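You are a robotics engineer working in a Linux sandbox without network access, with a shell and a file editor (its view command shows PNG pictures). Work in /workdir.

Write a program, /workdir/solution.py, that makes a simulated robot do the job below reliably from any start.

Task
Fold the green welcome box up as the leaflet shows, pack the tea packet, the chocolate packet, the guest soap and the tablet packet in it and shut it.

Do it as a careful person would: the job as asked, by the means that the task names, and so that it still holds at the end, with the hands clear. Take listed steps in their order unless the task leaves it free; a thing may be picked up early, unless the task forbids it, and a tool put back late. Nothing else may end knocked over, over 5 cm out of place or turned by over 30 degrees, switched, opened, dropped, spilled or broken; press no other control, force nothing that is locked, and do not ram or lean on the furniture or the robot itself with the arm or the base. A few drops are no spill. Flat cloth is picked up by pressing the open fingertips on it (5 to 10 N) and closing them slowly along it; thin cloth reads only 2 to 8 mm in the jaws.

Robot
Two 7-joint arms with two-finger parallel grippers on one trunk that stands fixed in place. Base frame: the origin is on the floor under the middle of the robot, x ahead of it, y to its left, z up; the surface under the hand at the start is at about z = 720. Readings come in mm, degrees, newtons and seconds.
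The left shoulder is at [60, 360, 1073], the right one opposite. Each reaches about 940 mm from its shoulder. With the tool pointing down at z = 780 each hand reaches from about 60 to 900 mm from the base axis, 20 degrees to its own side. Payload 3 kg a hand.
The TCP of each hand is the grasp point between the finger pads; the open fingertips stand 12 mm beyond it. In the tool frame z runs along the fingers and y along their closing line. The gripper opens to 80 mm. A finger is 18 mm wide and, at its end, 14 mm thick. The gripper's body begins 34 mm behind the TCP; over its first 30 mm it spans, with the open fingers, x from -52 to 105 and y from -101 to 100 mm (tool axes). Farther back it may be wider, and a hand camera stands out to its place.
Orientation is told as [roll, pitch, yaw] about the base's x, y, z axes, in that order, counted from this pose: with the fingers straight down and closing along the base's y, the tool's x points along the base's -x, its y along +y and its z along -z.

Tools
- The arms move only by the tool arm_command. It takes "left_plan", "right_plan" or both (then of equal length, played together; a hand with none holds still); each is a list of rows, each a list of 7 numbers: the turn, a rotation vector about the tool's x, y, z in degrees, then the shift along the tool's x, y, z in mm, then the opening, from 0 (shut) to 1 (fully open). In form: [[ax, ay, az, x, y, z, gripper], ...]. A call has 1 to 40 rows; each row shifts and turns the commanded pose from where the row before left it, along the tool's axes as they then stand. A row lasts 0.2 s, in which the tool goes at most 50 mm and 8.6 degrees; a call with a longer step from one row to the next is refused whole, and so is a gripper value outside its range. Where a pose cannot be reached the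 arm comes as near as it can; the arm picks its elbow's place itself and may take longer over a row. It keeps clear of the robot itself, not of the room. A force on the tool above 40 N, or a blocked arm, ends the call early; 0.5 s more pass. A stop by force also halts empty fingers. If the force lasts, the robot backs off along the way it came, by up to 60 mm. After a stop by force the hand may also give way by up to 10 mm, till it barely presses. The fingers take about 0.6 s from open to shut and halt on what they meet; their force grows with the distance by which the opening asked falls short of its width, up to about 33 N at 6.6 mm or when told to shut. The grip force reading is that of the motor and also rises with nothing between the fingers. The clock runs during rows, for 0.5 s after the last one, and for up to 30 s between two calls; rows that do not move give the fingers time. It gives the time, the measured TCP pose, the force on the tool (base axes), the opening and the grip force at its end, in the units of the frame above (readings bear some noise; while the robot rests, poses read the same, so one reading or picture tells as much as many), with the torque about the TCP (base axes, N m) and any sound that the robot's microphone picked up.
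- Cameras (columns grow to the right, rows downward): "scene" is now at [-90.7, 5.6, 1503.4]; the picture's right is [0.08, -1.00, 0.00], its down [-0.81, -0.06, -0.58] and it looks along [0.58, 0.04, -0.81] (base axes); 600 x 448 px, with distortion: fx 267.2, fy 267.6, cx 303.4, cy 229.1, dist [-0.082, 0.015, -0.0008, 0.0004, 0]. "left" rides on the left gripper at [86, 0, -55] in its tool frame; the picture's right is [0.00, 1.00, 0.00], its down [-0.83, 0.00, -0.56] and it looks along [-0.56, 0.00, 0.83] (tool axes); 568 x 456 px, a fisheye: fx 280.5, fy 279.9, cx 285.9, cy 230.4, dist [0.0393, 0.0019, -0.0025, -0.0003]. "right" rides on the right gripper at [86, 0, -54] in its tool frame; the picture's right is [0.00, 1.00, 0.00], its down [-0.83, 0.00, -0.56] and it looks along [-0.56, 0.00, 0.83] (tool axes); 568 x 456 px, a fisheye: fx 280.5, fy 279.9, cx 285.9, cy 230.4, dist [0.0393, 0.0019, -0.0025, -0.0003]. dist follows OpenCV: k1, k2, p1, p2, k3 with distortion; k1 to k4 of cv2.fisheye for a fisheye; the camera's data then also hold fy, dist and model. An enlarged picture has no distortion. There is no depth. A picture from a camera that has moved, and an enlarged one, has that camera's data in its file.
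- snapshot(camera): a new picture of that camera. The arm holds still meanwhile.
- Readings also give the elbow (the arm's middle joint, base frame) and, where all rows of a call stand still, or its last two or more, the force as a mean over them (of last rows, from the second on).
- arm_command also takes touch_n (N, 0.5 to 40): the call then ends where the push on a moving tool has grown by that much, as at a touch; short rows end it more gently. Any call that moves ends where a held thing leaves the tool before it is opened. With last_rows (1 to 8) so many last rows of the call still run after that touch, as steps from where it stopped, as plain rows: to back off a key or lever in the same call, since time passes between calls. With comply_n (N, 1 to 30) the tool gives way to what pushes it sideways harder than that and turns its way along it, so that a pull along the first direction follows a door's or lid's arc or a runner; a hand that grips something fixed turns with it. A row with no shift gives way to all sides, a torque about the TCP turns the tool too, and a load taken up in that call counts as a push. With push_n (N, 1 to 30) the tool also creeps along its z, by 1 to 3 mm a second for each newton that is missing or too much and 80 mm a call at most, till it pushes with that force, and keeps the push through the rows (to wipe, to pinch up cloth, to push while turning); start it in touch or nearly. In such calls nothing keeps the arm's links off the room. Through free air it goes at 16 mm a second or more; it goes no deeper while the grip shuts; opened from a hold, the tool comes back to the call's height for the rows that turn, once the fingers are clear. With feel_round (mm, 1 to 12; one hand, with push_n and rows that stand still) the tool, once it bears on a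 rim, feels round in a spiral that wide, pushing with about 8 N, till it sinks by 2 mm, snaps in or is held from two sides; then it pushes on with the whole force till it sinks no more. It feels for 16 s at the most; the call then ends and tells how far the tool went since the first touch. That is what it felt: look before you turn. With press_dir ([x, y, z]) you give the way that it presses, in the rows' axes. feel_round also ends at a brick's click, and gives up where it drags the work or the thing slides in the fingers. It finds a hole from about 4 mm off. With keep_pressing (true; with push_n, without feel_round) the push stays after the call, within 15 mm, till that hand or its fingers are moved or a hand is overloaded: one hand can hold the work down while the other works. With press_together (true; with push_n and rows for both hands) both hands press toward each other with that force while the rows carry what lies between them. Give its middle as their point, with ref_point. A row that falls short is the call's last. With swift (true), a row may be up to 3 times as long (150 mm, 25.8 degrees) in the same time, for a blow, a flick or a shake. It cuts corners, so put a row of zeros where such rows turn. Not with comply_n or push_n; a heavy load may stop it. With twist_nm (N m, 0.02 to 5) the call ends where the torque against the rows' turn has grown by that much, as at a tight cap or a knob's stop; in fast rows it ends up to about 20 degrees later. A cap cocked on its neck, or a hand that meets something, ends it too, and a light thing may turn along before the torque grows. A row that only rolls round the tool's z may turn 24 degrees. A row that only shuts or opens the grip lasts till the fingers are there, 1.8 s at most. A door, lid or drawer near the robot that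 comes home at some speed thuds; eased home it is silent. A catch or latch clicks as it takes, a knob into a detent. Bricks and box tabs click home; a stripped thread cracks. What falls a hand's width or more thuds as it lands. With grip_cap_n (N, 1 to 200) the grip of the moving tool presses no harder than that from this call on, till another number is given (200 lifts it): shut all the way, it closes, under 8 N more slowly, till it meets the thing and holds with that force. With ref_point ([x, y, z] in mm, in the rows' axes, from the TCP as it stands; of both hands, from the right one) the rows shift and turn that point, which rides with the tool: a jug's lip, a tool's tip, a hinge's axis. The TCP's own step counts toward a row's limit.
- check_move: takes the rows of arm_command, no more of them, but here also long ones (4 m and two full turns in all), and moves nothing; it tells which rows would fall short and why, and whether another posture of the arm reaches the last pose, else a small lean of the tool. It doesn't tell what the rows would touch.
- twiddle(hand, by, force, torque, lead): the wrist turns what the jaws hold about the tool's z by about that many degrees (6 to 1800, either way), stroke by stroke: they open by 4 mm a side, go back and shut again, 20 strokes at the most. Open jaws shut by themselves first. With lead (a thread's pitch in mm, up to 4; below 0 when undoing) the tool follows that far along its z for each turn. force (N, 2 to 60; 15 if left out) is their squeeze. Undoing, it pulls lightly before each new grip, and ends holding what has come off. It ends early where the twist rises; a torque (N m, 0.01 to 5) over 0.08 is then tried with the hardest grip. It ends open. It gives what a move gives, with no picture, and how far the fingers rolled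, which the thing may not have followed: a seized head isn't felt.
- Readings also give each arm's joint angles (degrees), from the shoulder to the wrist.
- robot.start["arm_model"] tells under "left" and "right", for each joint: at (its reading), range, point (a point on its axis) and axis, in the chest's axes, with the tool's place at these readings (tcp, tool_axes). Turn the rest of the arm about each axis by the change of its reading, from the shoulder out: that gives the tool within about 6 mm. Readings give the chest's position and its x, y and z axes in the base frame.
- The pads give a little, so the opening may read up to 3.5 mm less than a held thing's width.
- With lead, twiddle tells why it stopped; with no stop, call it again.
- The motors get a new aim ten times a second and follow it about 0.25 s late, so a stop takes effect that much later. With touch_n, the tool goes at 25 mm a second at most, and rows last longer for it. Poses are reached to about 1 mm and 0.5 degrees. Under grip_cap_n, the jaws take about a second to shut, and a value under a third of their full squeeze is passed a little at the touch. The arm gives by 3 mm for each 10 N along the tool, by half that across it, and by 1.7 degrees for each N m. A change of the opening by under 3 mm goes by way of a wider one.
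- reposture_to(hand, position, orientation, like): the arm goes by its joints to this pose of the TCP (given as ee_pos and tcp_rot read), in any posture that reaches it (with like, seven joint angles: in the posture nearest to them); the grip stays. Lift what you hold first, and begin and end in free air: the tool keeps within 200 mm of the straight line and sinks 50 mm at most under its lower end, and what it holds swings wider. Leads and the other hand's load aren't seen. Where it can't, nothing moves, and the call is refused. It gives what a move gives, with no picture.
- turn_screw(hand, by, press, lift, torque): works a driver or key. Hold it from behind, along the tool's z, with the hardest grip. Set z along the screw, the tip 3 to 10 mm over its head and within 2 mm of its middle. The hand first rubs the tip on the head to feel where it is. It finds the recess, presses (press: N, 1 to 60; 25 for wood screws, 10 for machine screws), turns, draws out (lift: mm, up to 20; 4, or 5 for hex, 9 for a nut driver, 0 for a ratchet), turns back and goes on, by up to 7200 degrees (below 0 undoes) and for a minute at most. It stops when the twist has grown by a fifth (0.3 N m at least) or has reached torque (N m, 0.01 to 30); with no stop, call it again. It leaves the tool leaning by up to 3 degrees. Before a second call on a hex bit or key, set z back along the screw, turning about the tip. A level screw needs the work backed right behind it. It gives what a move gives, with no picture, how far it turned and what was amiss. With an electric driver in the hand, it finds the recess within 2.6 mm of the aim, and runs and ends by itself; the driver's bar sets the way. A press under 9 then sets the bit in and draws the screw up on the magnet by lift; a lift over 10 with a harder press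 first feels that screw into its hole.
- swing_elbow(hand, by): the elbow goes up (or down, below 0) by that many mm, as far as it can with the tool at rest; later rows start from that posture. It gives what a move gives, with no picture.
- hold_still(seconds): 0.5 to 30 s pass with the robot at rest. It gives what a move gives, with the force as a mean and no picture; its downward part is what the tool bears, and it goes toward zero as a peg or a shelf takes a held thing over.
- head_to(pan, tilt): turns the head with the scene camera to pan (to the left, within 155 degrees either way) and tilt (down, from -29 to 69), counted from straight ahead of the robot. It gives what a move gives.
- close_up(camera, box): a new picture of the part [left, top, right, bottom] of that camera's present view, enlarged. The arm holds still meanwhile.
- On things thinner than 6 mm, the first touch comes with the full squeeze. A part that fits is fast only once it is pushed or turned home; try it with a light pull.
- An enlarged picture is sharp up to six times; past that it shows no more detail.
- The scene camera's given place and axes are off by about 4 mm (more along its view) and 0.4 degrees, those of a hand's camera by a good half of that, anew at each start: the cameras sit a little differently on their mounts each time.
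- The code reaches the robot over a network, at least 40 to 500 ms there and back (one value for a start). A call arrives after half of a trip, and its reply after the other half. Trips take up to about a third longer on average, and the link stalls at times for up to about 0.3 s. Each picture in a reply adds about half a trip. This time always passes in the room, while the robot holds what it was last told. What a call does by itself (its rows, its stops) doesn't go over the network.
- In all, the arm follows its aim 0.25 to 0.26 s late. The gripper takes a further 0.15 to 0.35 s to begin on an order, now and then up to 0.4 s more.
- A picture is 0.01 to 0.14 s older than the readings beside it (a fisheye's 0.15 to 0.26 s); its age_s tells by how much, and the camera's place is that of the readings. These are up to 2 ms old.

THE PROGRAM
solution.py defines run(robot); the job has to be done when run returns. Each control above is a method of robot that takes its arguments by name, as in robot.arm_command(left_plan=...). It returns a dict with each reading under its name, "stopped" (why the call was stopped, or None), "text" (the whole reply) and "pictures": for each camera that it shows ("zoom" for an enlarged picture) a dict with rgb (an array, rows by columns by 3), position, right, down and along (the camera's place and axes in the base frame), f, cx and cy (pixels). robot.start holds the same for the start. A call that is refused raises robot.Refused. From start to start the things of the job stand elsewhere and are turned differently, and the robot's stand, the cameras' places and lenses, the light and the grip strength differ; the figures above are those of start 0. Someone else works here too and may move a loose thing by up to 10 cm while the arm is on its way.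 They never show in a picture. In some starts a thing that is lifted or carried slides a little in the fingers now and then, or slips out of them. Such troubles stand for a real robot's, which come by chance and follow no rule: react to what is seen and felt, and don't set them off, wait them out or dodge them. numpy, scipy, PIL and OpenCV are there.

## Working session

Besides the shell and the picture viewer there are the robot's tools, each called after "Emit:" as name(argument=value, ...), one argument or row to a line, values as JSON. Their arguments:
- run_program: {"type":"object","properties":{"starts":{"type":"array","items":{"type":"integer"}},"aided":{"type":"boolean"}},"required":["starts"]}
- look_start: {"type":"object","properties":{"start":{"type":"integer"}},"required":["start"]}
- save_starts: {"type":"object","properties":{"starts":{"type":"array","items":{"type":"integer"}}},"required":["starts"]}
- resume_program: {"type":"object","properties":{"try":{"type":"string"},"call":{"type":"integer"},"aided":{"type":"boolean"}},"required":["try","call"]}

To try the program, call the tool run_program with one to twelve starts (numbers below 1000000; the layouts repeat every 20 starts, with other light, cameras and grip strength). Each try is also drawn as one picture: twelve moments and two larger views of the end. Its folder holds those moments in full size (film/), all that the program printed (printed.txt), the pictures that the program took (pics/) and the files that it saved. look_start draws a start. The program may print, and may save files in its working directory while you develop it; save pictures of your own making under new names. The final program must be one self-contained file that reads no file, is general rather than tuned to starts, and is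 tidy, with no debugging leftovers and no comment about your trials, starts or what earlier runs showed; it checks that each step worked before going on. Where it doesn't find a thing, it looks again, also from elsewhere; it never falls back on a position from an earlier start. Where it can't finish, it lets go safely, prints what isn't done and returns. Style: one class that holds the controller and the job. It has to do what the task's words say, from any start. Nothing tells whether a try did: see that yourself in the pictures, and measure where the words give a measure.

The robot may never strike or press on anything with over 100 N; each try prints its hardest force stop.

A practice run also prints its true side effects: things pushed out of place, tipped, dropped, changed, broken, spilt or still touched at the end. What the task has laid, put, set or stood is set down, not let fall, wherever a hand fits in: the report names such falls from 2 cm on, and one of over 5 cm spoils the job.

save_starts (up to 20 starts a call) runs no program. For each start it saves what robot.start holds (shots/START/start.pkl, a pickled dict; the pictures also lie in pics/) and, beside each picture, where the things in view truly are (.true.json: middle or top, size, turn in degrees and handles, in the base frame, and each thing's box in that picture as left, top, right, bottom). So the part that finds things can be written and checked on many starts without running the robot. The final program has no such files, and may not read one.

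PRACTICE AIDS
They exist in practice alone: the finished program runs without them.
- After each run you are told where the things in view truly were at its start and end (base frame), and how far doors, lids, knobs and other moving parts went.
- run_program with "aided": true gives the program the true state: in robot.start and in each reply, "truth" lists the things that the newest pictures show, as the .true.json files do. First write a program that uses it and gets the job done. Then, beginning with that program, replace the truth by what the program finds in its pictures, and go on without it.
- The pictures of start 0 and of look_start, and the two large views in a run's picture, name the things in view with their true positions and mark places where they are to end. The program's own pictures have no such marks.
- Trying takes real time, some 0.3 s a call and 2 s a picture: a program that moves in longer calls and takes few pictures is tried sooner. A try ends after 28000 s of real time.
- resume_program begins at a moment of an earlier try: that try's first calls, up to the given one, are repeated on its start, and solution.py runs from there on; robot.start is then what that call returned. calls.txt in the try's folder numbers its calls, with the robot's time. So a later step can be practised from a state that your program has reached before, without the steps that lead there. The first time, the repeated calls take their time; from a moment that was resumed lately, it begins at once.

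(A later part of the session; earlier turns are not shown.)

```bash
cd /workdir/dev; cat src/a_head.py src/c_motion.py
```

```text
"""Folds the green welcome box from its flat blank, packs the four packets and shuts it.

Lengths are in mm and angles in degrees. The box frame has its origin on the table under the
middle of the bottom panel, u toward the lid, v to the left and z up. A side is +1 (left) or -1
(right): hand poses are written for the left hand and mirrored for the right one. A pose is
(position, axes, finger gap), and None leaves that part as it is.
"""
from itertools import permutations

import cv2
import numpy as np
from scipy.optimize import nnls
from scipy.spatial.transform import Rotation

LEFT, RIGHT = 1, -1
HAND = {LEFT: "left", RIGHT: "right"}
TABLE = 720.0
UP = np.array([0.0, 0.0, 1.0])
FINGERS_DOWN = np.diag([-1.0, 1.0, -1.0])
STAY = (None, None, None)
TIP = (0, 0, 12)
FOLDING_X = 465.0  # both arms reach every side of the box here

# Joint angles near which the arm has room for each kind of work.
POSTURES = {
    "plain": (10, -15, -5, 149, 0, 45, 10),
    "bottom hold": (-13, 62, 56, 119, -48, 52, -108),
    "side hold": (19, 14, 5, 147, 58, 20, -122),
    "front edge": (22, 13, 18, 148, 16, 14, -65),
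    "front push": (56, 24, 3, 154, -14, 2, 74),
    "flap edge": (56, 14, -21, 120, 6, 48, 31),
    "ears": (50, 22, -36, 142, 79, 47, -132),
    "side edge": (-24, 8, 37, 152, -14, 22, -64),
    "pinch": (22, 13, 18, 148, 16, 14, -65),
    "inward pinch": (2, 13, 39, 153, 29, 10, 102),
    "leaning pinch": (-11, 18, 50, 150, 39, 6, -92),
    "lid push": (20, 15, 10, 130, 0, 40, 20),
    "roll": (-23, 25, 36, 149, 41, 8, -31),
    "wing": (24, 20, -13, 135, 85, 62, 30),
    "flap": (24, 8, -13, 137, 81, 61, 41),
    "lid clamp": (30, 14, -18, 138, 88, 56, 34),
    "backstop": (-13, 50, 48, 99, -8, 64, -142),
    "tuck": (66, 8, -14, 144, 55, 7, 13),
}

# name: (length, width, height), in the order of packing.
PACKETS = {
    "tea packet": (70, 50, 22),
    "chocolate packet": (80, 42, 17),
    "guest soap": (62, 40, 19),
    "tablet packet": (78, 34, 18),
}

# The hull of the flat blank, and the point about which it turns in the least room.
BLANK_HULL = np.array([(-115, -146), (-55, -224), (55, -224), (277, -81),
                       (277, 81), (55, 224), (-55, 224), (-115, 146)], float)
BLANK_MIDDLE = np.array([56.0, 0.0])
FRICTION_RADIUS = 140.0

# Where a fingertip can push the flat blank: a point of its edge and the edge's inward normals.
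PUSH_POINTS = [(np.array([u, v * side]), np.array(normals) * (1, side)) for side in HAND for u, v, normals in (
    (56.5, 145.5, [(-1, 0), (0, -1)]), (-56.5, 145.5, [(1, 0), (0, -1)]), (-114.9, 85, [(1, 0)]),
    (180, 135, [(0, -1)]), (245, 81, [(0, -1)]), (277.4, 45, [(-1, 0)]))]


def sin(angle):
    return np.sin(np.radians(angle))


def cos(angle):
    return np.cos(np.radians(angle))


def vec(*values):
    return np.array(values, float)


def spin(axes, *angles):
    """The product of turns about the named axes, taken from left to right."""
    result = np.eye(3)
    for axis, angle in zip(axes, angles):
        i, j = {"x": (1, 2), "y": (2, 0), "z": (0, 1)}[axis]
        factor = np.eye(3)
        factor[[i, i, j, j], [i, j, i, j]] = cos(angle), -sin(angle), sin(angle), cos(angle)
        result = result @ factor
    return result


def lean(back=0, out=0, yaw=0):
    """A hand turned by yaw whose wrist leans toward the lid (back) and to its own side (out)."""
    return spin("yxz", back, -out, yaw)


def steps(start, end, size):
    """Values from just after start up to end, no more than size apart."""
    return np.linspace(start, end, int(np.ceil(abs(end - start) / size)) + 1)[1:]


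def wrap(angle, period=360):
    return (angle + period / 2) % period - period / 2


def chain(lengths, bends):
    """The far end (outward, upward) and the slope of panels hinged one after the other."""
    slopes = np.cumsum(bends)
    return np.dot(lengths, cos(slopes)), np.dot(lengths, sin(slopes)), slopes[-1]


def placed(points, place):
    """Points of a thing's own plane, on the table where the thing lies at (x, y, yaw)."""
    return np.asarray(points, float) @ spin("z", place[2])[:2, :2].T + place[:2]


def rectangle(half_length, half_width):
    return np.array([(-1, -1), (1, -1), (1, 1), (-1, 1)]) * vec(half_length, half_width)


def overlap(first, second):
    """Whether two convex outlines share some area."""
    return cv2.intersectConvexConvex(np.float32(first), np.float32(second))[0] > 1


class BoxPacker:
    """The controller of both arms and the job of folding, packing and shutting the box."""

    def __init__(self, robot):
        self.robot = robot
        self.reading = robot.start
        self.arms = {side: robot.start["arm_model"][HAND[side]] for side in HAND}
        self.aim = {}
        self.pressing = set()
        self.clicks = 0
        for side in HAND:
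            self.aim[side] = (*self.measured(side), min(80.0, self.gap(side)))
        self.place = None  # the box's (x, y, yaw)
        self.bends = {}  # the angle of each crease
        self.packets = {}  # the (x, y, yaw) of each packet on the table
        self.packed = []
        self.table_edge = None
        self.leaflet = None  # a point of its foot and the direction away from the robot
        self.scene_error = np.zeros(6)

    # ---- Moving the arms

    def measured(self, side):
        roll, pitch, yaw = self.reading[HAND[side] + "_tcp_rot"]
        return vec(*self.reading[HAND[side] + "_ee_pos"]), spin("zyx", yaw, pitch, roll) @ FINGERS_DOWN

    def gap(self, side):
        return self.reading[HAND[side] + "_grip_width"]

    def force(self, side):
        return vec(*self.reading[HAND[side] + "_force"])

    def sync(self, side):
        """Takes the measured pose as the one from which the next move starts."""
        self.aim[side] = (*self.measured(side), self.aim[side][2])

    def move_both(self, paths, step=40, turn=8, **options):
        """Takes each hand through its list of poses; tells whether a touch or a slip ended it."""
        tracks = {side: [self.aim[side]] for side in paths}
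        for poses in zip(*paths.values()):
            legs, count = {}, 1
            for side, pose in zip(paths, poses):
                start = tracks[side][-1]
                end = [old if new is None else new for old, new in zip(start, pose)]
                twist = Rotation.from_matrix(start[1].T @ end[1]).as_rotvec()
                legs[side] = start, end, twist
                rows = max(np.linalg.norm(end[0] - start[0]) / step, np.degrees(np.linalg.norm(twist)) / turn)
                count = max(count, int(np.ceil(rows - 1e-6)))
            for side, (start, end, twist) in legs.items():
                tracks[side] += [(start[0] + t * (end[0] - start[0]),
                                  start[1] @ Rotation.from_rotvec(t * twist).as_matrix(),
                                  start[2] + t * (end[2] - start[2])) for t in steps(0, count, 1) / count]
        self.pressing -= set(paths)
        for first in range(0, len(next(iter(tracks.values()))) - 1, 40):
            plans = {}
            for side, track in tracks.items():
                part = track[first:first + 41]
                plans[HAND[side] + "_plan"] = [
                    np.r_[Rotation.from_matrix(a[1].T @ b[1]).as_rotvec(degrees=True),
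                          a[1].T @ (b[0] - a[0]), np.clip(b[2] / 80, 0, 1)].tolist()
                    for a, b in zip(part, part[1:])]
            self.reading = self.robot.arm_command(**plans, **options)
            self.clicks += self.reading["text"].count("click")
            stop = self.reading["stopped"]
            for side, track in tracks.items():
                self.aim[side] = track[first:first + 41][-1]
                if stop or "push_n" in options:
                    self.sync(side)
            if stop and "touch_n" not in options and "left the tool" not in stop:
                raise RuntimeError(stop)
            if stop:
                return True
        return False

    def move(self, side, path, **options):
        return self.move_both({side: path}, **options)

    def shift(self, side, offset, **options):
        return self.move(side, [(self.aim[side][0] + offset, None, None)], **options)

    def grip(self, side, gap, **options):
        self.move(side, [(None, None, gap)], **options)

    def settle(self, side, pose, **options):
        """Moves to a pose and takes out the error that is left."""
        self.move(side, [pose, STAY], **options)
        self.sync(side)
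        self.move(side, [pose, STAY], **options)

    def wait(self, seconds):
        self.reading = self.robot.hold_still(seconds=seconds)

    def push(self, side, path, newtons, direction, **options):
        """Follows a path while pushing along a direction of the base frame."""
        along = self.aim[side][1].T @ direction
        self.move(side, path, push_n=float(newtons), press_dir=along.tolist(), **options)

    def press(self, side, newtons, forward=0, path=(STAY,) * 3, **options):
        """Presses down, and toward the lid by forward, and keeps pressing."""
        self.sync(side)
        wanted = self.axes() @ vec(forward, 0, -newtons)
        fingers = self.aim[side][1][:, 2]
        direction = wanted + (wanted @ fingers) * fingers  # the arm gives twice as much along the fingers
        direction /= np.linalg.norm(direction)
        self.push(side, path, wanted @ direction, direction, keep_pressing=True, **options)
        self.pressing.add(side)

    def ease(self, side):
        """Takes a kept push away gently."""
        if side in self.pressing:
            self.push(side, [STAY] * 3, 3, -UP)

    def joint_pose(self, side, joints):
        """The tool's position, axes and Jacobian at these joint angles (radians)."""
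        model = self.arms[side]
        chest = vec(*self.reading["chest position"])
        axes, points = np.array(model["axis"]), np.array(model["point"]) + chest
        turns = Rotation.from_rotvec(axes * (joints - np.radians(model["at"]))[:, None]).as_matrix()
        turned, moved = np.eye(3), np.zeros(3)
        for i, point in enumerate(points.copy()):
            axes[i], points[i] = turned @ axes[i], turned @ point + moved
            moved = moved + turned @ (point - turns[i] @ point)
            turned = turned @ turns[i]
        tool = turned @ (model["tcp"] + chest) + moved
        jacobian = np.vstack([np.cross(axes, tool - points).T / 300, axes.T])
        return tool, turned @ np.transpose(model["tool_axes"]), jacobian

    def joints_for(self, side, position, axes, joints, rounds=6):
        """The joint angles near the given ones that put the tool at this pose."""
        for _ in range(rounds):
            now, now_axes, jacobian = self.joint_pose(side, joints)
            error = np.r_[(position - now) / 300, Rotation.from_matrix(axes @ now_axes.T).as_rotvec()]
            if np.abs(error).max() < 1e-4:
                break
            change = jacobian.T @ np.linalg.solve(jacobian @ jacobian.T + 1e-4 * np.eye(6), error)
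            joints = joints + change * min(1, 0.3 / np.abs(change).max())
            joints = np.clip(joints, *np.radians(self.arms[side]["range"]).T)
        return joints

    def park(self, *sides):
        """Takes hands up and aside, out of the head camera's view of the box."""
        paths = {}
        for side in sides:
            self.ease(side)
            self.sync(side)
            now, rest = self.aim[side][0], vec(480, 330 * side, 980)
            if np.linalg.norm(now - rest) > 10:
                paths[side] = [(vec(*now[:2], max(now[2], 880)), None, None), (rest, None, None)]
        if paths:
            self.move_both(paths, step=49)

    def reach(self, side, pose, posture):
        """Changes the arm's posture at its resting place, then comes down to a pose from above."""
        self.park(side)
        position, axes, gap = pose
        rest, above = vec(480, 330 * side, 980), vec(*position[:2], max(position[2], 880))
        joints = self.joints_for(side, position, axes, np.radians(POSTURES[posture]), rounds=40)
        for start, end in ((position, above), (above, rest)):
            for point in np.linspace(start, end, int(np.linalg.norm(end - start) / 10) + 2):
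                joints = self.joints_for(side, point, axes, joints)
        angles = Rotation.from_matrix(axes @ FINGERS_DOWN).as_euler("xyz", degrees=True)
        self.reading = self.robot.reposture_to(hand=HAND[side], position=rest.tolist(),
                                               orientation=angles.tolist(), like=np.degrees(joints).tolist())
        self.sync(side)
        if self.reading["stopped"]:
            raise RuntimeError(self.reading["stopped"])
        self.move(side, [(above, axes, gap), pose], step=49)

    def axes(self):
        return spin("z", self.place[2])

    def on_table(self, point):
        """A point of the box frame in the base frame."""
        return vec(*self.place[:2], TABLE) + self.axes() @ point

    def pose(self, side, point, turn, gap, part=TIP):
        """The pose that puts a part of the hand (tool axes) at a point of the box frame."""
        mirror = np.diag([1.0, side, 1.0])
        axes = self.axes() @ mirror @ turn @ mirror @ FINGERS_DOWN
        return self.on_table(mirror @ point) - axes @ mirror @ part, axes, gap

    def part_at(self, side, part=TIP):
        """Where in the box frame, mirrored to the left side, a part of the hand is."""
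        mirror = np.diag([1.0, side, 1.0])
        position, axes = self.measured(side)
        return mirror @ self.axes().T @ (position + axes @ mirror @ part - self.on_table(np.zeros(3)))

    @staticmethod
    def upright(spot, height, yaw, gap):
        """The pose with the fingers straight down and their tips this high over a spot of the table."""
        return vec(spot[0], spot[1], TABLE + height + 12), spin("z", yaw) @ FINGERS_DOWN, gap
```

```bash
cd /workdir/dev; cat src/e_room.py; cat x_base.py x1.py x2.py t16.py
```

```text
    # ---- Making room

    def leaflet_room(self, points):
        """How far the nearest of these points of the table lies in front of the leaflet."""
        foot, away = self.leaflet
        return ((foot - points) @ away).min()

    def starting_place(self):
        """Where the blank leaves room for a finger both at its front edge and behind its flap."""
        foot, away = self.leaflet
        farthest = min((foot - vec(305, v)) @ away / away[0] for v in (-80, 80))
        return vec(max(min(FOLDING_X, farthest - 12), self.table_edge + 128), 0, 0)

    def slide_path(self, goal):
        """The places of the flat blank on its way to the goal, clear of the leaflet."""
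        start = vec(*self.place[:2], wrap(self.place[2]))
        first, last = placed(BLANK_MIDDLE, start), placed(BLANK_MIDDLE, goal)
        count = int(max(np.linalg.norm(last - first) / 12, abs(goal[2] - start[2]) / 3)) + 3
        path = [start]
        for t in steps(0, count, 1) / count:
            yaw = start[2] + t * (goal[2] - start[2])
            middle = first + t * (last - first)
            place = vec(*placed(-BLANK_MIDDLE, vec(*middle, yaw)), yaw)
            wanted = min(15, 150 * t + self.leaflet_room(placed(BLANK_HULL, start)))
            place[:2] -= self.leaflet[1] * max(0, wanted - self.leaflet_room(placed(BLANK_HULL, place)))
            path.append(place)
        return path

    @staticmethod
    def finger_beside(push_point, place, clearance):
        """The spot of the shut fingertips beside a push point of a blank that lies at this place."""
        point, normals = push_point
        in_room = placed(normals, vec(0, 0, place[2]))
        return placed(point, place) - (np.abs(in_room) @ (9, 14) + clearance) @ in_room

    def pushable(self, pair, path):
        """How many steps of a path the left and the right fingertips can drive from two push points."""
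        wrenches = []
        for point, normals in pair:
            arm = (point - BLANK_MIDDLE) / FRICTION_RADIUS
            for x, y in np.vstack([placed(normals, vec(0, 0, slant)) for slant in (-11, 11)]):
                wrenches.append((x, y, arm[0] * y - arm[1] * x))
        for count, (now, then) in enumerate(zip(path, path[1:])):
            slide = placed(placed(BLANK_MIDDLE, then) - placed(BLANK_MIDDLE, now), vec(0, 0, -now[2]))
            twist = vec(*slide, FRICTION_RADIUS * np.radians(then[2] - now[2]))
            if nnls(np.transpose(wrenches), twist)[1] > 0.1 * np.linalg.norm(twist):
                return count
            for place in (now, then):
                left, right = spots = np.array([self.finger_beside(point, place, 0) for point in pair])
                if (left[1] - right[1] < 130 or np.linalg.norm(left - right) < 270 or left[1] < -20 or right[1] > 60
                        or spots[:, 0].min() < max(240, self.table_edge + 8) or self.leaflet_room(spots) < 40):
                    return count
        return len(path) - 1

    def best_stroke(self):
        """The push points and the path that bring the blank nearest to its starting place."""
        goal = self.starting_place()
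        yaw = wrap(self.place[2])
        middle, wanted = placed(BLANK_MIDDLE, self.place), placed(BLANK_MIDDLE, goal)
        strokes = []
        for end in (goal, vec(*placed(-BLANK_MIDDLE, vec(*middle, 0)), 0),
                    vec(*placed(-BLANK_MIDDLE, vec(*wanted, yaw)), yaw)):
            path = self.slide_path(end)
            for pair in permutations(PUSH_POINTS, 2):
                part = path[:self.pushable(pair, path) + 1]
                left_over = np.hypot(np.linalg.norm(placed(BLANK_MIDDLE, part[-1]) - wanted),
                                     FRICTION_RADIUS * np.radians(part[-1][2]))
                strokes.append((left_over - 2 * sum(len(normals) for _, normals in pair) * (len(part) > 1), pair, part))
        return min(strokes, key=lambda stroke: stroke[0])[1:]

    def slide_blank(self):
        """Pushes the flat blank by its edges, with the shut fingertips just over the table."""
        pair, path = self.best_stroke()
        if len(path) < 2:
            raise RuntimeError("no way to push the blank")
        points = dict(zip((LEFT, RIGHT), pair))
        heights = {}

        def beside(side, place, clearance, height):
            return self.upright(self.finger_beside(points[side], place, clearance), height, 0, 0)

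        self.move_both({side: [beside(side, path[0], 5, 160), beside(side, path[0], 5, 10), STAY] for side in HAND})
        for side in HAND:
            self.sync(side)
            self.move(side, [beside(side, path[0], 5, 5)])
            self.shift(side, -9 * UP, step=0.8, touch_n=1.5)
            heights[side] = self.measured(side)[0][2] - 12 - TABLE + 0.4
        if max(heights.values()) < 2.5:
            for first in range(0, len(path), 10):
                self.move_both({side: [beside(side, place, 1, heights[side]) for place in path[first:first + 10]]
                                for side in HAND}, step=14)
                for side in HAND:
                    self.sync(side)
            self.place = path[-1]
        self.move_both({side: [beside(side, self.place, 4, 3), beside(side, self.place, 4, 60)] for side in HAND})

    def footprint(self, name, place, margin_along=0, margin_across=0):
        length, width, _ = PACKETS[name]
        return placed(rectangle(length / 2 + margin_along, width / 2 + margin_across), place)

    def in_the_way(self, name, place):
        """Whether a packet lying there would be met by the blank or by the hands that fold it."""
        outline = self.footprint(name, place, 20, 20)
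        return abs(place[1]) < 305 or any(overlap(outline, placed(BLANK_HULL, blank))
                                          for blank in self.slide_path(self.starting_place())[::3])

    def free_spot(self, name):
        """The nearest place aside where a packet can lie and be picked up again."""
        now = self.packets[name]
        side = LEFT if now[1] > 0 else RIGHT
        spots = [vec(x, y * side, 0) for y in (345, 390, 435) for x in np.arange(self.table_edge + 90, 740, 15)]
        for spot in sorted(spots, key=lambda spot: np.linalg.norm(spot[:2] - now[:2])):
            crowded = any(overlap(self.footprint(name, spot, 15, 35), self.footprint(other, place))
                          or overlap(self.footprint(name, spot), self.footprint(other, place, 15, 35))
                          for other, place in self.packets.items() if other != name)
            by_leaflet = side == RIGHT and self.leaflet_room(spot[None, :2]) < 120
            if not crowded and not by_leaflet and not self.in_the_way(name, spot):
                return spot
        raise RuntimeError(f"no free place for the {name}")


# ================= development only =================
import pickle, time, traceback, os
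np.set_printoptions(precision=1, suppress=True, linewidth=220)
_log = open('log.txt', 'w')
def log(*a): print(*a, file=_log, flush=True)
class Spy:
    def __init__(s, robot):
        s.r = robot; s.start = dict(robot.start); s.Refused = robot.Refused; s.k = 0; s.truth = {}; s.n = 0; s.quiet = False; s.owner = None
        s.start.setdefault('arm_model', ARM); s.note(s.start)
    def note(s, r):
        for t in r.get('truth', []) or []: s.truth[t['name'].replace('green welcome box ', '')] = dict(t, k=s.k)
    def brief(s):
        T = {k: t for k, t in s.truth.items() if t['k'] == s.k}
        a = ' '.join(''.join(w[:2] for w in k.split()) + ':%.0f' % t['now'] for k, t in sorted(T.items()) if 'now' in t and abs(t['now']) > 2.4)
        b = T.get('green welcome box')
        return a + (' B(%.0f,%.0f,%.0f,t%.0f)' % (*b['centre'][:2], b['yaw'] + 90, b['tilt']) if b else '')
    def __getattr__(s, name):
        def call(**kw):
            s.k += 1
            st = [f.name for f in traceback.extract_stack()[:-1] if f.name not in ('move', 'move_both', 'run', '<module>', 'call', '<lambda>', 'attempt', 'work')]
            who = '.'.join(st[-2:])
            r = getattr(s.r, name)(**kw); s.note(r)
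            if name in ('snapshot', 'close_up'):
                key = 'zoom' if name == 'close_up' else kw['camera']
                o = s.owner
                pickle.dump(dict(r['pictures'][key], truth=r.get('truth'), cam=kw['camera'], who=who, reading={k: v for k, v in o.reading.items() if k not in ('pictures', 'truth')}, place=o.place, bends=dict(o.bends)), open('p%03d_%s.pkl' % (s.k, kw['camera']), 'wb'))
                log(s.k, name, kw['camera'], who)
            elif 't' in r:
                hs = [h for h in ('left', 'right') if h + '_plan' in kw or kw.get('hand') == h]
                out = []
                for h in hs:
                    p = np.array(r[h + '_ee_pos']); o = s.owner
                    if o is not None and o.place is not None and name == 'arm_command':
                        sd = 1 if h == 'left' else -1; R = spin('zyx', *r[h + '_tcp_rot'][::-1]) @ FINGERS_DOWN
                        p = o.axes().T @ (p + 12 * R[:, 2] - o.on_table(np.zeros(3)))
                    out.append('%s%s F%s g%.1f' % (h[0], p, np.array(r[h + '_force']).round(), r[h + '_grip_width']))
                    if name == 'reposture_to' or 'reach' in who: out.append('J%s' % np.array(r[h + '_joint angles']).round())
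                    q = np.array(r[h + '_joint angles']); lim = np.array(ARM[h]['range']); m = np.minimum(q - lim[:, 0], lim[:, 1] - q)
                    if m.min() < 4: out.append('LIMIT%d' % (m.argmin() + 1))
                    if abs(r[h + '_elbow'][1]) > 470: out.append('ELBOW%.0f' % r[h + '_elbow'][1])
                extra = [l for l in r['text'].split('\n') if l and not l.startswith(('stops so', 't:', 'left_', 'right_', 'chest', 'head pan', 'left joints', 'right joints')) and l != r['stopped']]
                stop = (r['stopped'] or '').replace('the force on the tool', 'F').replace('stopped in row', 'STOP').replace('changed by as much as was asked', 'touch')[:60]
                log(s.k, 't%.1f' % r['t'], who, *out, stop, *[e[:160] for e in extra], s.brief())
            return r
        return call
def start(robot, cls=None):
    spy = Spy(robot); b = (cls or BoxPacker)(spy); spy.owner = b
    return b, spy
NEAR={0:225,1:220,2:220,3:275,4:280,5:305,6:270,7:300,8:275,9:315,10:280,11:315,12:280,13:280,14:280,15:280,16:265,17:290,18:275,19:280}
FOOT={0:(704,-64,-1),1:(675,-202,-14),2:(698,-143,4),3:(755,-120,4),4:(755,-120,0),5:(745,-60,-7),6:(738,-120,1),7:(795,-100,0),8:(774,-160,1),9:(800,-200,-6),10:(755,-20,-9),11:(790,-100,-6),12:(770,-120,0),13:(780,-50,-1),14:(818,-136,1),15:(760,-60,3),16:(762,-94,-1),17:(765,-180,0),18:(760,-80,0),19:(775,-280,0)}
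LAY=[(365,25),(361,70),(381,96),(447,24),(476,-33),(442,71),(438,25),(641,92),(393,-62),(434,-92),(415,107),(442,59),(517,94),(448,-17),(552,18),(410,65),(407,154),(399,-21),(479,52),(388,-46)]
def proj(c,P):
    P=np.atleast_2d(P)-c['position']; x=P@c['right']; y=P@c['down']; z=P@c['along']; x,y=x/z,y/z
    k1,k2,p1,p2,k3=c['dist']; r2=x*x+y*y; d=1+k1*r2+k2*r2**2
    return np.c_[c['f']*x*d+c['cx'],c['f']*y*d+c['cy']]
def run(robot):
    t0=time.time(); b,spy=start(robot); T=spy.truth
    def box():
        t=T['green welcome box']; b.place=vec(*t['centre'][:2],t['yaw']+90)
    def packs():
        for n in PACKETS:
            if n in T: b.packets[n]=vec(*T[n]['centre'][:2],T[n]['yaw'])
    box(); n=int(np.argmin(np.linalg.norm(np.array(LAY)-b.place[:2],axis=1))); log('layout',n,'wall clock',time.time())
    b.table_edge=NEAR[n]; f=FOOT[n]; b.leaflet=(vec(*f[:2]),vec(cos(f[2]),sin(f[2])))
    b.park(LEFT,RIGHT); b.reading=spy.head_to(pan=0,tilt=52)
    c=spy.snapshot(camera='scene')['pictures']['scene']; box(); packs()
    def zoom(P,half):
        q=proj(c,vec(*P[:2],720))[0]; spy.close_up(camera='scene',box=[int(v) for v in (q[0]-half,q[1]-half*.75,q[0]+half,q[1]+half*.75)])
    mid=placed(BLANK_MIDDLE,b.place); zoom(mid,100); zoom((620,300),90); zoom((620,-260),90)
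    for yaw in (50,-130):
        R=spin('zy',yaw,15)@FINGERS_DOWN
        b.move(LEFT,[(vec(*mid,1100)-R@vec(86,0,-55),R,80),STAY],step=49); spy.snapshot(camera='left')
    b.move(LEFT,[(vec(480,330,980),FINGERS_DOWN,80)],step=49)
    todo=sorted([k for k in b.packets if b.in_the_way(k,b.packets[k])],key=lambda k:-abs(b.packets[k][1])); log('todo',todo,b.starting_place())
    for name in todo:
        l,w,h=PACKETS[name]; p=b.packets[name]; side=LEFT if p[1]>0 else RIGHT; b.park(-side)
        for k in range(3):
            p=b.packets[name]; yaw=side*(wrap(side*p[2]+30,180)-30)
            b.move(side,[b.upright(p,110,yaw,80),STAY],step=49); spy.snapshot(camera=HAND[side]); packs()
            log('  packet',name,p,b.packets[name])
            if np.linalg.norm(b.packets[name][:2]-p[:2])<4: break
        b.move(side,[b.upright(p,h+6,yaw,w+16)]); b.move(side,[b.upright(p,h-11,yaw,w+16)],step=5,touch_n=5); b.grip(side,0,grip_cap_n=20); log('  packet',T[name])
        spot=b.free_spot(name); log('  spot',spot)
        r=b.move(side,[b.upright(p,h+20,yaw,0),b.upright(spot,h+20,0,0),STAY],step=30); spy.snapshot(camera=HAND[side]); log('  packet',T[name])
        b.move(side,[b.upright(spot,h-13,0,0)],step=5,touch_n=2); b.grip(side,w+16,grip_cap_n=200); b.shift(side,100*UP); b.packets[name]=spot; packs()
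    b.park(LEFT,RIGHT); zoom(mid,100); box()
    b.slide_blank(); b.park(LEFT); log('goal',b.place); zoom(placed(BLANK_MIDDLE,b.place),100); box(); log('now',b.place,'real',time.time()-t0)
def run(robot):
    b,spy=start(robot); T=spy.truth
    def box():
        t=T['green welcome box']; b.place=vec(*t['centre'][:2],t['yaw']+90); return b.place.copy()
    box(); b.park(LEFT,RIGHT); spy.snapshot(camera='scene'); sg=-1
    tests=[('open5',5,0,80,0,4),('open10',10,0,80,0,4),('open20',20,0,80,0,4),('open10fast',10,0,80,0,12),('shut10',10,0,0,0,4),('leanx10',10,10,0,0,4),('leany10',10,0,0,10,4),('shut3',3,0,0,0,4),('open3',3,0,80,0,8),('table',8,0,0,0,4)]
    for name,N,back,gap,out,step in tests:
        p0=box(); R=lean(back,out,0); part=(-9*np.sign(back),14*np.sign(out),12); u,v,z=(0,0,3) if name!='table' else (-60,270,0)
        try:
            b.move(LEFT,[b.pose(LEFT,vec(u,v,25),R,gap,part),b.pose(LEFT,vec(u,v,z+4),R,gap,part)]); b.shift(LEFT,-10*UP,step=1,touch_n=1.5)
            b.push(LEFT,[STAY]*3,N,-UP); h0=b.aim[LEFT][0].copy(); F=[]
            for k in range(2):
                b.push(LEFT,[(b.aim[LEFT][0]+vec(0,20*sg,0),None,None)],N,-UP,step=step); F.append(b.force(LEFT))
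            log('==',name,'hand',b.aim[LEFT][0]-h0,'box',box()-p0,F)
        except RuntimeError as e: log('==',name,'stop',box()-p0)
        b.sync(LEFT); b.shift(LEFT,20*UP); sg=-sg
import glob,pickle,json,time
exec(''.join(open(f).read() for f in sorted(glob.glob('/workdir/dev/src/*.py'))))
exec(open('/workdir/dev/x1.py').read().split('def proj')[0])
np.set_printoptions(precision=0,suppress=True,linewidth=200)
for n in range(20):
    class R: start=pickle.load(open(f'/workdir/shots/{n}/start.pkl','rb'))
    b=BoxPacker(R); t=[x for x in json.load(open(f'/workdir/shots/{n}/pics/000_scene.true.json'))['things'] if x['name']=='green welcome box'][0]
    b.place=vec(*t['centre'][:2],t['yaw']+90); b.table_edge=NEAR[n]; f=FOOT[n]; b.leaflet=(vec(*f[:2]),vec(cos(f[2]),sin(f[2])))
    g=b.starting_place(); out=[]; t0=time.time(); p0=b.place
    for k in range(6):
        if abs(b.place[0]-g[0])<4 and abs(b.place[1])<20 and abs(wrap(b.place[2]))<3: break
        pair,path=b.best_stroke(); b.place=path[-1]; out.append('%s%s>%s'%(pair[0][0],pair[1][0],b.place))
    print(n,p0,g[0].round(),*out,'%.1fs'%(time.time()-t0))
```

```bash
cd /workdir/dev; cat common.py geom.py lib.py
```

```text
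import numpy as np
import time
S=(None,None,None)
sin=lambda a:np.sin(np.radians(a)); cos=lambda a:np.cos(np.radians(a))
def steps(a,b,d): return np.linspace(a,b,int(np.ceil(abs(b-a)/d))+1)[1:]
def hold(b,h,B,tip,T,off,n=22,g=1,want=(0,0)):
    b.move({h:[B.pose((tip[0],tip[1],7),T,off)+(g,)]})
    b.by(h,[0,0,-12],v=2,touch_n=3); a=T[:,2]
    F=B.R@A(*want,0)+A(0,0,-n); d=F+(F@a)*a; d/=np.linalg.norm(d); pd=list(T.T@d)
    b.move({h:[S]*3},push_n=float(F@d),keep_pressing=True,log='press',press_dir=pd)
    for k in range(2):
        e=(F+b.F(h))*A(1,1,0)
        if np.linalg.norm(e)<2.5: break
        b.move({h:[(b.cmd[h][0]+e/7,None,None),S,S]},v=.5,push_n=float(F@d),keep_pressing=True,log='trim',press_dir=pd)
def joints(b): print('   J',b.last['left_joint angles'],b.last['right_joint angles'])
def rowsfor(start,poses):
    p0,Ra=start[:2]; out=[]
    for q in poses:
        p,R=q[:2]; g=q[2] if len(q)>2 and q[2] is not None else 1
        out.append([float(x) for x in (*np.degrees(Rot.from_matrix(Ra.T@R).as_rotvec()),*(Ra.T@(p-p0)),g)]); p0,Ra=p,R
    return out
def check(b,paths):
    return b.r.check_move(**{h+'_plan':rowsfor(b.cmd[h],paths[h]) for h in paths})
def press(b,h,B,n=22,want=(-4,0)):
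    b.sync(h); T=b.cmd[h][1]; a=T[:,2]
    F=B.R@A(*want,0)+A(0,0,-n); d=F+(F@a)*a; d/=np.linalg.norm(d); pd=list(T.T@d)
    b.move({h:[S]*3},push_n=float(F@d),keep_pressing=True,log='press',press_dir=pd)
def Rv(ax,a): return Rot.from_rotvec(np.radians(a)*np.array(ax,float)).as_matrix()
def edge_lift(b,P,B,e,n,T0,side,N,h1,path,between=None,W=44,bias=2.5,end=-2):
    """e: edge point (u,v) midway between fingers; n inward unit (u,v); side: +-1, lateral side of corner 1 along t=z x n; path: [(inward,height)] of the edge"""
    n=B.R@A(*n,0); t=np.cross([0,0,1.],n)*side; up=A(0,0,1); hw=W/2+14
    sx=np.sign(n@T0[:,0]); sy=np.sign(t@T0[:,1]); c1=A(9*sx,hw*sy,12); c2=A(9*sx,-hw*sy,12)
    E=B.P(*e,0); g=W/80
    def R(roll,yaw): return Rv(np.cross(t,n),yaw)@Rv(np.cross(t,up),roll)@Rv(np.cross(up,n),1)@T0
    def pose(c,p,roll,yaw): Q=R(roll,yaw); return (p-Q@c,Q,g)
    p1=E+hw*t-4*n
    b.move({P:[pose(c1,p1+25*up,-1.5,bias)]}); b.sync(P); b.move({P:[pose(c1,p1+3*up,-1.5,bias),S]},v=10); b.sync(P)
    b.by(P,[0,0,-8],v=.8,touch_n=1.5)
    if between: between()
    b.by(P,2*n+.3*up,v=1); pd=list(b.cmd[P][1].T@n)
    b.move({P:[S]*5},push_n=N,press_dir=pd,log='push'); b.angles()
    p1=b.cmd[P][0]+b.cmd[P][1]@c1; print('corner1',B.R.T@(p1-B.o)); rho=np.degrees(np.arcsin((h1-1.5)/(2*hw)))
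    hs=[q[1] for q in path]; ins=[q[0] for q in path]; d1=np.interp(h1,hs,ins)
    w=[pose(c1,p1+up*h1*s+n*d1*s*s,-1.5+(rho+1.5)*s,bias) for s in steps(0,1,.25)]
    b.move({P:w},push_n=N,press_dir=pd,log='lift1',v=3); b.angles(); p1=b.cmd[P][0]+b.cmd[P][1]@c1
    w=[pose(c1,p1,rho,end+2)]; p2=w[-1][0]+w[-1][1]@c2
    w.append(pose(c2,p2,rho,end))
    b.move({P:w},push_n=N,press_dir=pd,log='hand',w=2); b.angles()
    p2=b.cmd[P][0]+b.cmd[P][1]@c2; print('corner2',B.R.T@(p2-B.o),b.F(Rr))
    return p2,lambda p,roll=rho,yaw=end:pose(c2,p,roll,yaw),rho
def chain(a,rel,ls):
    th=np.cumsum([a]+list(rel)); return A(sum(l*cos(x) for l,x in zip(ls,th)),sum(l*sin(x) for l,x in zip(ls,th))),th[-1]
def mp(B,sg,tip,lu=0,lv=0,yaw=0,off=(0,0,12),g=None):
    R=B.R@ry(lu)@rx(-sg*lv)@rz(sg*yaw)@R0
    return B.pose((tip[0],sg*tip[1],tip[2]),R,(off[0],sg*off[1],off[2]))+(g,)
def side_pt(a,b,c,r):
    (s,z),th=chain(a,(b,c),(59.1,6.75,r)); return 98.3+s+1.5*sin(th),1.5+z-1.5*cos(th)
def side_tip(a,b,c,ov,lv,L=55):
    if a+b+c>=90-lv: return side_pt(a,b,c,L-ov)
    v,z=side_pt(a,b,c,L); return v-ov*sin(lv),z-ov*cos(lv)
def roll_path(B,sg,a0=40,u=-12):
    out=[]
    for a,b,c,r,lv in [(a0-8,0,0,43,20),(a0+10,4,4,43,20),(65,8,8,43,20),(80,10,10,43,20),(92,12,12,43,20),(92,30,15,43,20),(92,45,18,47,20)]:
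        out.append(mp(B,sg,(u,*side_tip(a,b,c,55-r,lv)),0,lv,0,(0,-26-14,12),52/80))
    for b,c,r,lv in [(60,20,39,20),(70,30,41,17),(80,40,42,10),(88,50,42,3),(90,65,41,0),(90,78,40,0),(90,90,40,0)]:
        v,z=side_pt(90,b,c,r); w=(99.8-v)/cos(lv)
        out.append(mp(B,sg,(u,v,z),0,lv,0,(0,-w/2,12),w/80))
    return out
def repost0(b,h,pose,like):
    e=Rot.from_matrix(pose[1]@R0.T).as_euler('xyz',degrees=True)
    r=b.note(b.r.reposture_to(hand=h,position=[float(x) for x in pose[0]],orientation=[float(x) for x in e],like=[float(x) for x in like])); b.sync(h)
    print('repost',h,r[h+'_joint angles'],b.meas(h)[0]-pose[0],r['stopped'] or '')
    if r['stopped']: raise RuntimeError('reposture stopped')
def track(a,q,poses):
    p0,Ra=a.fk(q)[:2]
    for p,R in poses:
        rv=Rot.from_matrix(Ra.T@R).as_rotvec(); n=int(max(np.linalg.norm(p-p0)/10,np.degrees(np.linalg.norm(rv))/3))+1
        for t in np.arange(1,n+1)/n: q,e=a.ik(p0+(p-p0)*t,Ra@Rot.from_rotvec(rv*t).as_matrix(),q,n=6)
        p0,Ra=p,R
    return q
def home(b,h):
    sg=1 if h==L else -1; b.sync(h); p=b.cmd[h][0]; st=A(480,330*sg,980)
    if np.linalg.norm(p-st)>10: b.move({h:[(A(p[0],p[1],max(p[2],880)),None,None),(st,None,None)]},v=50)
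    return st
def repost(b,h,pose,like):
    if not hasattr(b,'arm'): b.arm={k:Arm(ARM[k]) for k in (L,Rr)}
    a=b.arm[h]; q1,e=a.ik(*pose[:2],np.radians(like)); st=home(b,h); up=A(*pose[0][:2],max(880,pose[0][2]))
    q=track(a,q1,[(up,pose[1]),(st,pose[1])])
    repost0(b,h,(st,pose[1]),np.degrees(q))
    b.move({h:[(up,pose[1],None),(pose[0],pose[1],None)]},v=50); print('   J',b.last[h+'_joint angles'],np.degrees(q1).round(),'elbow',b.last[h+'_elbow'])
import numpy as np, cv2
from lib import *
def mirror(P,su=1,sv=1): return [(su*u,sv*v) for u,v in P]
def rect(u0,u1,v0,v1): return [(u0,v0),(u1,v0),(u1,v1),(u0,v1)]
EAR=[(59,95),(59,145.5),(98,145.5),(112,122),(112,95)]
WING=[(118,87),(122,100),(130,111),(140,120),(150,127),(160,133),(163,135),(198,135),(215,87)]
PAN={'front':(None,'u',-56.5,rect(-114.9,-56.5,-95.5,95.5)),'back':(None,'u',56.5,rect(56.5,115.5,-95.5,95.5)),
 'lid':('back','u',115.5,rect(115.5,225,-86,86)),'flap':('lid','u',225,rect(225,277.4,-81,81))}
for n,s in (('L',1),('R',-1)):
    PAN['fe'+n]=('front','v',95*s,mirror(EAR,-1,s)); PAN['be'+n]=('back','v',95*s,mirror(EAR,1,s)); PAN['w'+n]=('lid','v',87*s,mirror(WING,1,s))
    PAN['o'+n]=(None,'v',98.3*s,rect(-56.5,56.5,98.3*s,157.4*s)); PAN['t'+n]=('o'+n,'v',157.4*s,rect(-52.5,52.5,157.4*s,164.15*s)); PAN['i'+n]=('t'+n,'v',164.15*s,rect(-52,52,164.15*s,221*s))
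def samp(P,d=2.):
    P=np.array(P,float); out=[]
    for a,b in zip(P,np.roll(P,-1,0)): out+=list(np.linspace(a,b,int(np.linalg.norm(b-a)/d)+2))
    lo,hi=P.min(0),P.max(0)
    out+=[(u,v) for u in np.arange(lo[0],hi[0],4) for v in np.arange(lo[1],hi[1],4) if cv2.pointPolygonTest(P.astype(np.float32),(float(u),float(v)),False)>0]
    return np.c_[np.array(out),np.full(len(out),1.5)]
PTS={k:samp(p[3]) for k,p in PAN.items()}
def frames(ang):
    F={None:(np.eye(3),np.zeros(3))}
    for k,(par,ax,c,_) in PAN.items():
        a=ang.get(k,0)*np.sign(c); R=ry(-a) if ax=='u' else rx(a); o=A(c,0,1.5) if ax=='u' else A(0,c,1.5)
        Rp,tp=F[par]; F[k]=(Rp@R,Rp@(o-R@o)+tp)
    return F
def parts(w):
    h=w/2; out={'body':(-32,32,-101,101,-100,-34),'block':(-52,-30,-18,18,-100,-44),'cam':(70,105,-15,15,-75,-40),'arm':(30,80,-15,15,-100,-60),'wrist':(-50,50,-50,50,-260,-100)}
    for n,s in (('+',1),('-',-1)):
        out['tip'+n]=(-9,9,*sorted((s*h,s*(h+14))),-6.5,12); out['shank'+n]=(-10.5,10.5,*sorted((s*(h+3),s*(h+24))),-34,-6.5)
    return out
def clear(p,R,g,ang,lim=8,skip=()):
    F=frames(ang); out={}; p=p-A(0,0,720)
    for n,bx in parts(80*g).items():
        lo,hi=A(*bx[0::2]),A(*bx[1::2]); c,e=(lo+hi)/2,(hi-lo)/2
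        z=p[2]+R[2]@c-np.abs(R[2])@e
        if z<lim: out[n+'/table']=round(z,1)
        for k,P in PTS.items():
            if k in skip: continue
            q=np.abs((P@F[k][0].T+F[k][1]-p)@R-c)-e; d=(np.linalg.norm(np.maximum(q,0),axis=1)+np.minimum(q.max(1),0)).min()-1.5
            if d<lim: out[n+'/'+k]=round(d,1)
    return {k:float(v) for k,v in out.items()}
def push(p,R,g,ang,k,a0,a1=150):
    """smallest angle >= a0 of panel k at which it is clear of the fingers"""
    for a in np.arange(a0,a1,1.):
        c=clear(p,R,g,dict(ang,**{k:a}),0,[x for x in PTS if x!=k])
        if not any(x.endswith('/'+k) for x in c): return a
    return a1
import numpy as np, pickle, cv2
from PIL import Image
from scipy.spatial.transform import Rotation as Rot, Slerp
np.set_printoptions(precision=1,suppress=True,linewidth=200)
_log=open('log.txt','w') if __name__!='lib' else None
_print=print
def print(*a):
    _print(*a,file=_log,flush=True)
R0=np.diag([-1.,1,-1])
def rx(a): return Rot.from_euler('x',a,degrees=True).as_matrix()
def ry(a): return Rot.from_euler('y',a,degrees=True).as_matrix()
def rz(a): return Rot.from_euler('z',a,degrees=True).as_matrix()
def rpy(r,p,y): return rz(y)@ry(p)@rx(r)@R0
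def A(*a): return np.array(a,float)
L,Rr='left','right'
class Bot:
    def __init__(s,robot):
        s.r=robot; s.last=robot.start; s.cmd={}; s.g={}; s.n=0; s.k=0; s.truth={}
        for h in (L,Rr):
            s.sync(h); s.g[h]=min(1,max(0,s.last[h+'_grip_width']/80))
            if s.g[h]<.02: s.g[h]=0
        s.note(robot.start)
    def note(s,r):
        if 'left_ee_pos' in r: s.last=r
        s.k+=1
        for t in r.get('truth',[]) or []: s.truth[t['name'].replace('green welcome box ','')]=dict(t,t=s.k)
        return r
    def meas(s,h): return np.array(s.last[h+'_ee_pos'],float), rpy(*s.last[h+'_tcp_rot'])
    def sync(s,h): s.cmd[h]=s.meas(h)
    def F(s,h): return np.array(s.last[h+'_force'])
    def move(s,paths,v=40,w=8,log=None,**kw):
        """paths: hand -> list of (p,R,g); all lists equally long; v mm per row"""
        rows={h:[] for h in paths}; cur={h:s.cmd[h]+(s.g[h],) for h in paths}; poses={h:[] for h in paths}
        for k in range(max(len(p) for p in paths.values())):
            n=1; tg={}
            for h in paths:
                p,R,g=paths[h][min(k,len(paths[h])-1)]
                p0,Ra,g0=cur[h]
                p=p0 if p is None else np.array(p,float); R=Ra if R is None else R; g=g0 if g is None else g
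                tg[h]=(p,R,g)
                n=max(n,int(np.ceil(np.linalg.norm(p-p0)/v-1e-6)),int(np.ceil(np.degrees(Rot.from_matrix(Ra.T@R).magnitude())/w-1e-6)))
            for h in paths:
                p0,Ra,g0=cur[h]; p,R,g=tg[h]; rv=Rot.from_matrix(Ra.T@R).as_rotvec()/n
                Rk=Ra
                for i in range(n):
                    rows[h].append([float(x) for x in (*np.degrees(rv),*(Rk.T@(p-p0)/n),g0+(g-g0)*(i+1)/n)])
                    rows[h][-1][6]=min(1.,max(0.,rows[h][-1][6]))
                    Rk=Rk@Rot.from_rotvec(rv).as_matrix(); poses[h].append((p0+(p-p0)*(i+1)/n,Rk))
                cur[h]=tg[h]
        N=len(next(iter(rows.values())))
        for i in range(0,N,40):
            r=s.note(s.r.arm_command(**{h+'_plan':rows[h][i:i+40] for h in paths},**kw))
            for h in paths:
                j=min(N,i+40)-1; s.cmd[h]=poses[h][j]; s.g[h]=rows[h][j][6]
            if r['stopped'] or 'push_n' in kw or 'comply_n' in kw:
                for h in paths: s.sync(h)
            if r['stopped']: break
        extra=[l for l in r['text'].split('\n') if l and not l.startswith(('stops so','t:','left_','right_','chest','head pan','left joints','right joints'))]
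        if log is not None or extra or r['stopped']:
            print('t%.1f'%r['t'],log or '',*[f"{h[0]} {s.meas(h)[0]} err{s.meas(h)[0]-s.cmd[h][0]} {np.degrees(Rot.from_matrix(s.cmd[h][1].T@s.meas(h)[1]).magnitude()):.1f}d F{s.F(h)} g{r[h+'_grip_width']}" for h in paths],(r['stopped'] or '')[:90].replace('the force on the tool','F'),*[e[:200] for e in extra if e!=r['stopped']])
        return r
    def go(s,h,p=None,R=None,g=None,**kw): return s.move({h:[(p,R,g)]},**kw)
    def by(s,h,d,**kw): return s.go(h,s.cmd[h][0]+np.array(d,float),**kw)
    def keep(s,r,key,name):
        s.n+=1; p=r['pictures'][key]
        pickle.dump(dict(p,truth=r.get('truth')),open(f'{s.n:02d}_{name}.pkl','wb')); Image.fromarray(p['rgb']).save(f'{s.n:02d}_{name}.png'); return p
    def snap(s,cam,name): return s.keep(s.note(s.r.snapshot(camera=cam)),cam,name)
    def zoom(s,cam,box,name): return s.keep(s.note(s.r.close_up(camera=cam,box=[int(b) for b in box])),'zoom',name)
    def angles(s,*names):
        print('   t%.1f'%s.last['t'],' '.join(''.join(w[:2] for w in k.split())+':%.0f'%t['now'] for k,t in sorted(s.truth.items()) if 'now' in t and t['t']==s.k and (abs(t['now'])>1.3 or k in names)), *[(*t['centre'],t['yaw'],t['tilt']) for k,t in s.truth.items() if k=='green welcome box' and t['t']==s.k])
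def project(c,P):
    P=np.atleast_2d(P)-c['position']; x=P@c['right']; y=P@c['down']; z=P@c['along']
    m=c.get('model')
    if m=='fisheye':
        r=np.hypot(x,y); th=np.arctan2(r,z); k=c['dist']; d=th*(1+k[0]*th**2+k[1]*th**4+k[2]*th**6+k[3]*th**8)/np.maximum(r,1e-9); x,y=x*d,y*d
    else:
        x,y=x/z,y/z
        if m=='radial':
            k1,k2,p1,p2,k3=c['dist']; r2=x*x+y*y; d=1+k1*r2+k2*r2**2+k3*r2**3
            x,y=x*d+2*p1*x*y+p2*(r2+2*x*x),y*d+p1*(r2+2*y*y)+2*p2*x*y
    return np.c_[c['f']*x+c['cx'],c.get('fy',c['f'])*y+c['cy']]
def lookat(campos,target,up=(0,0,1)):
    """tool pose whose camera stands at campos and looks at target"""
    al=np.array(target,float)-campos; al/=np.linalg.norm(al)
    dn=np.array(up,float); dn=dn-al*(dn@al); dn/=np.linalg.norm(dn); rt=np.cross(dn,al)
    C=np.array([[0,1,0],[-.8269,0,-.5625],[-.5625,0,.8269]]).T
    R=np.c_[rt,dn,al]@C.T; R=Rot.from_matrix(R).as_matrix()
    return np.array(campos,float)-R@A(86,0,-55),R

class Box:
    def __init__(s,x,y,yaw): s.o=A(x,y,720); s.R=rz(yaw); s.yaw=yaw
    def P(s,u,v,z): return s.o+s.R@A(u,v,z)
    def T(s,yaw=0,roll=0,pitch=0): return s.R@ry(pitch)@rx(roll)@rz(yaw)@R0
    def pose(s,tip,R,off=(0,0,12)): return s.P(*tip)-R@np.array(off,float),R
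def zoomat(b,P,half,name,cam='scene'):
    if not hasattr(b,'scene'): b.scene=b.r.start['pictures'].get('scene') or b.r.snapshot(camera='scene')['pictures']['scene']
    c=b.scene
    q=project(c,P)[0]; return b.zoom(cam,[q[0]-half,q[1]-half*.75,q[0]+half,q[1]+half*.75],name)
def truebox(b):
    g=[t for k,t in b.truth.items() if 'axis' in t and k in('left outer wall','right outer wall') and t['t']==b.k]
    t=b.truth['green welcome box']; yaw=t['yaw']+90
    return Box(t['centre'][0],t['centre'][1],yaw)
def still(b,h,n=4,log='still'):
    b.move({h:[(None,None,None)]*n}); r=b.last
    print(log,'L',A(*r.get('left_mean force',[0])),'R',A(*r.get('right_mean force',[0])),b.meas(h)[0],'err',b.meas(h)[0]-b.cmd[h][0],'g',r[h+'_grip_width'])
```

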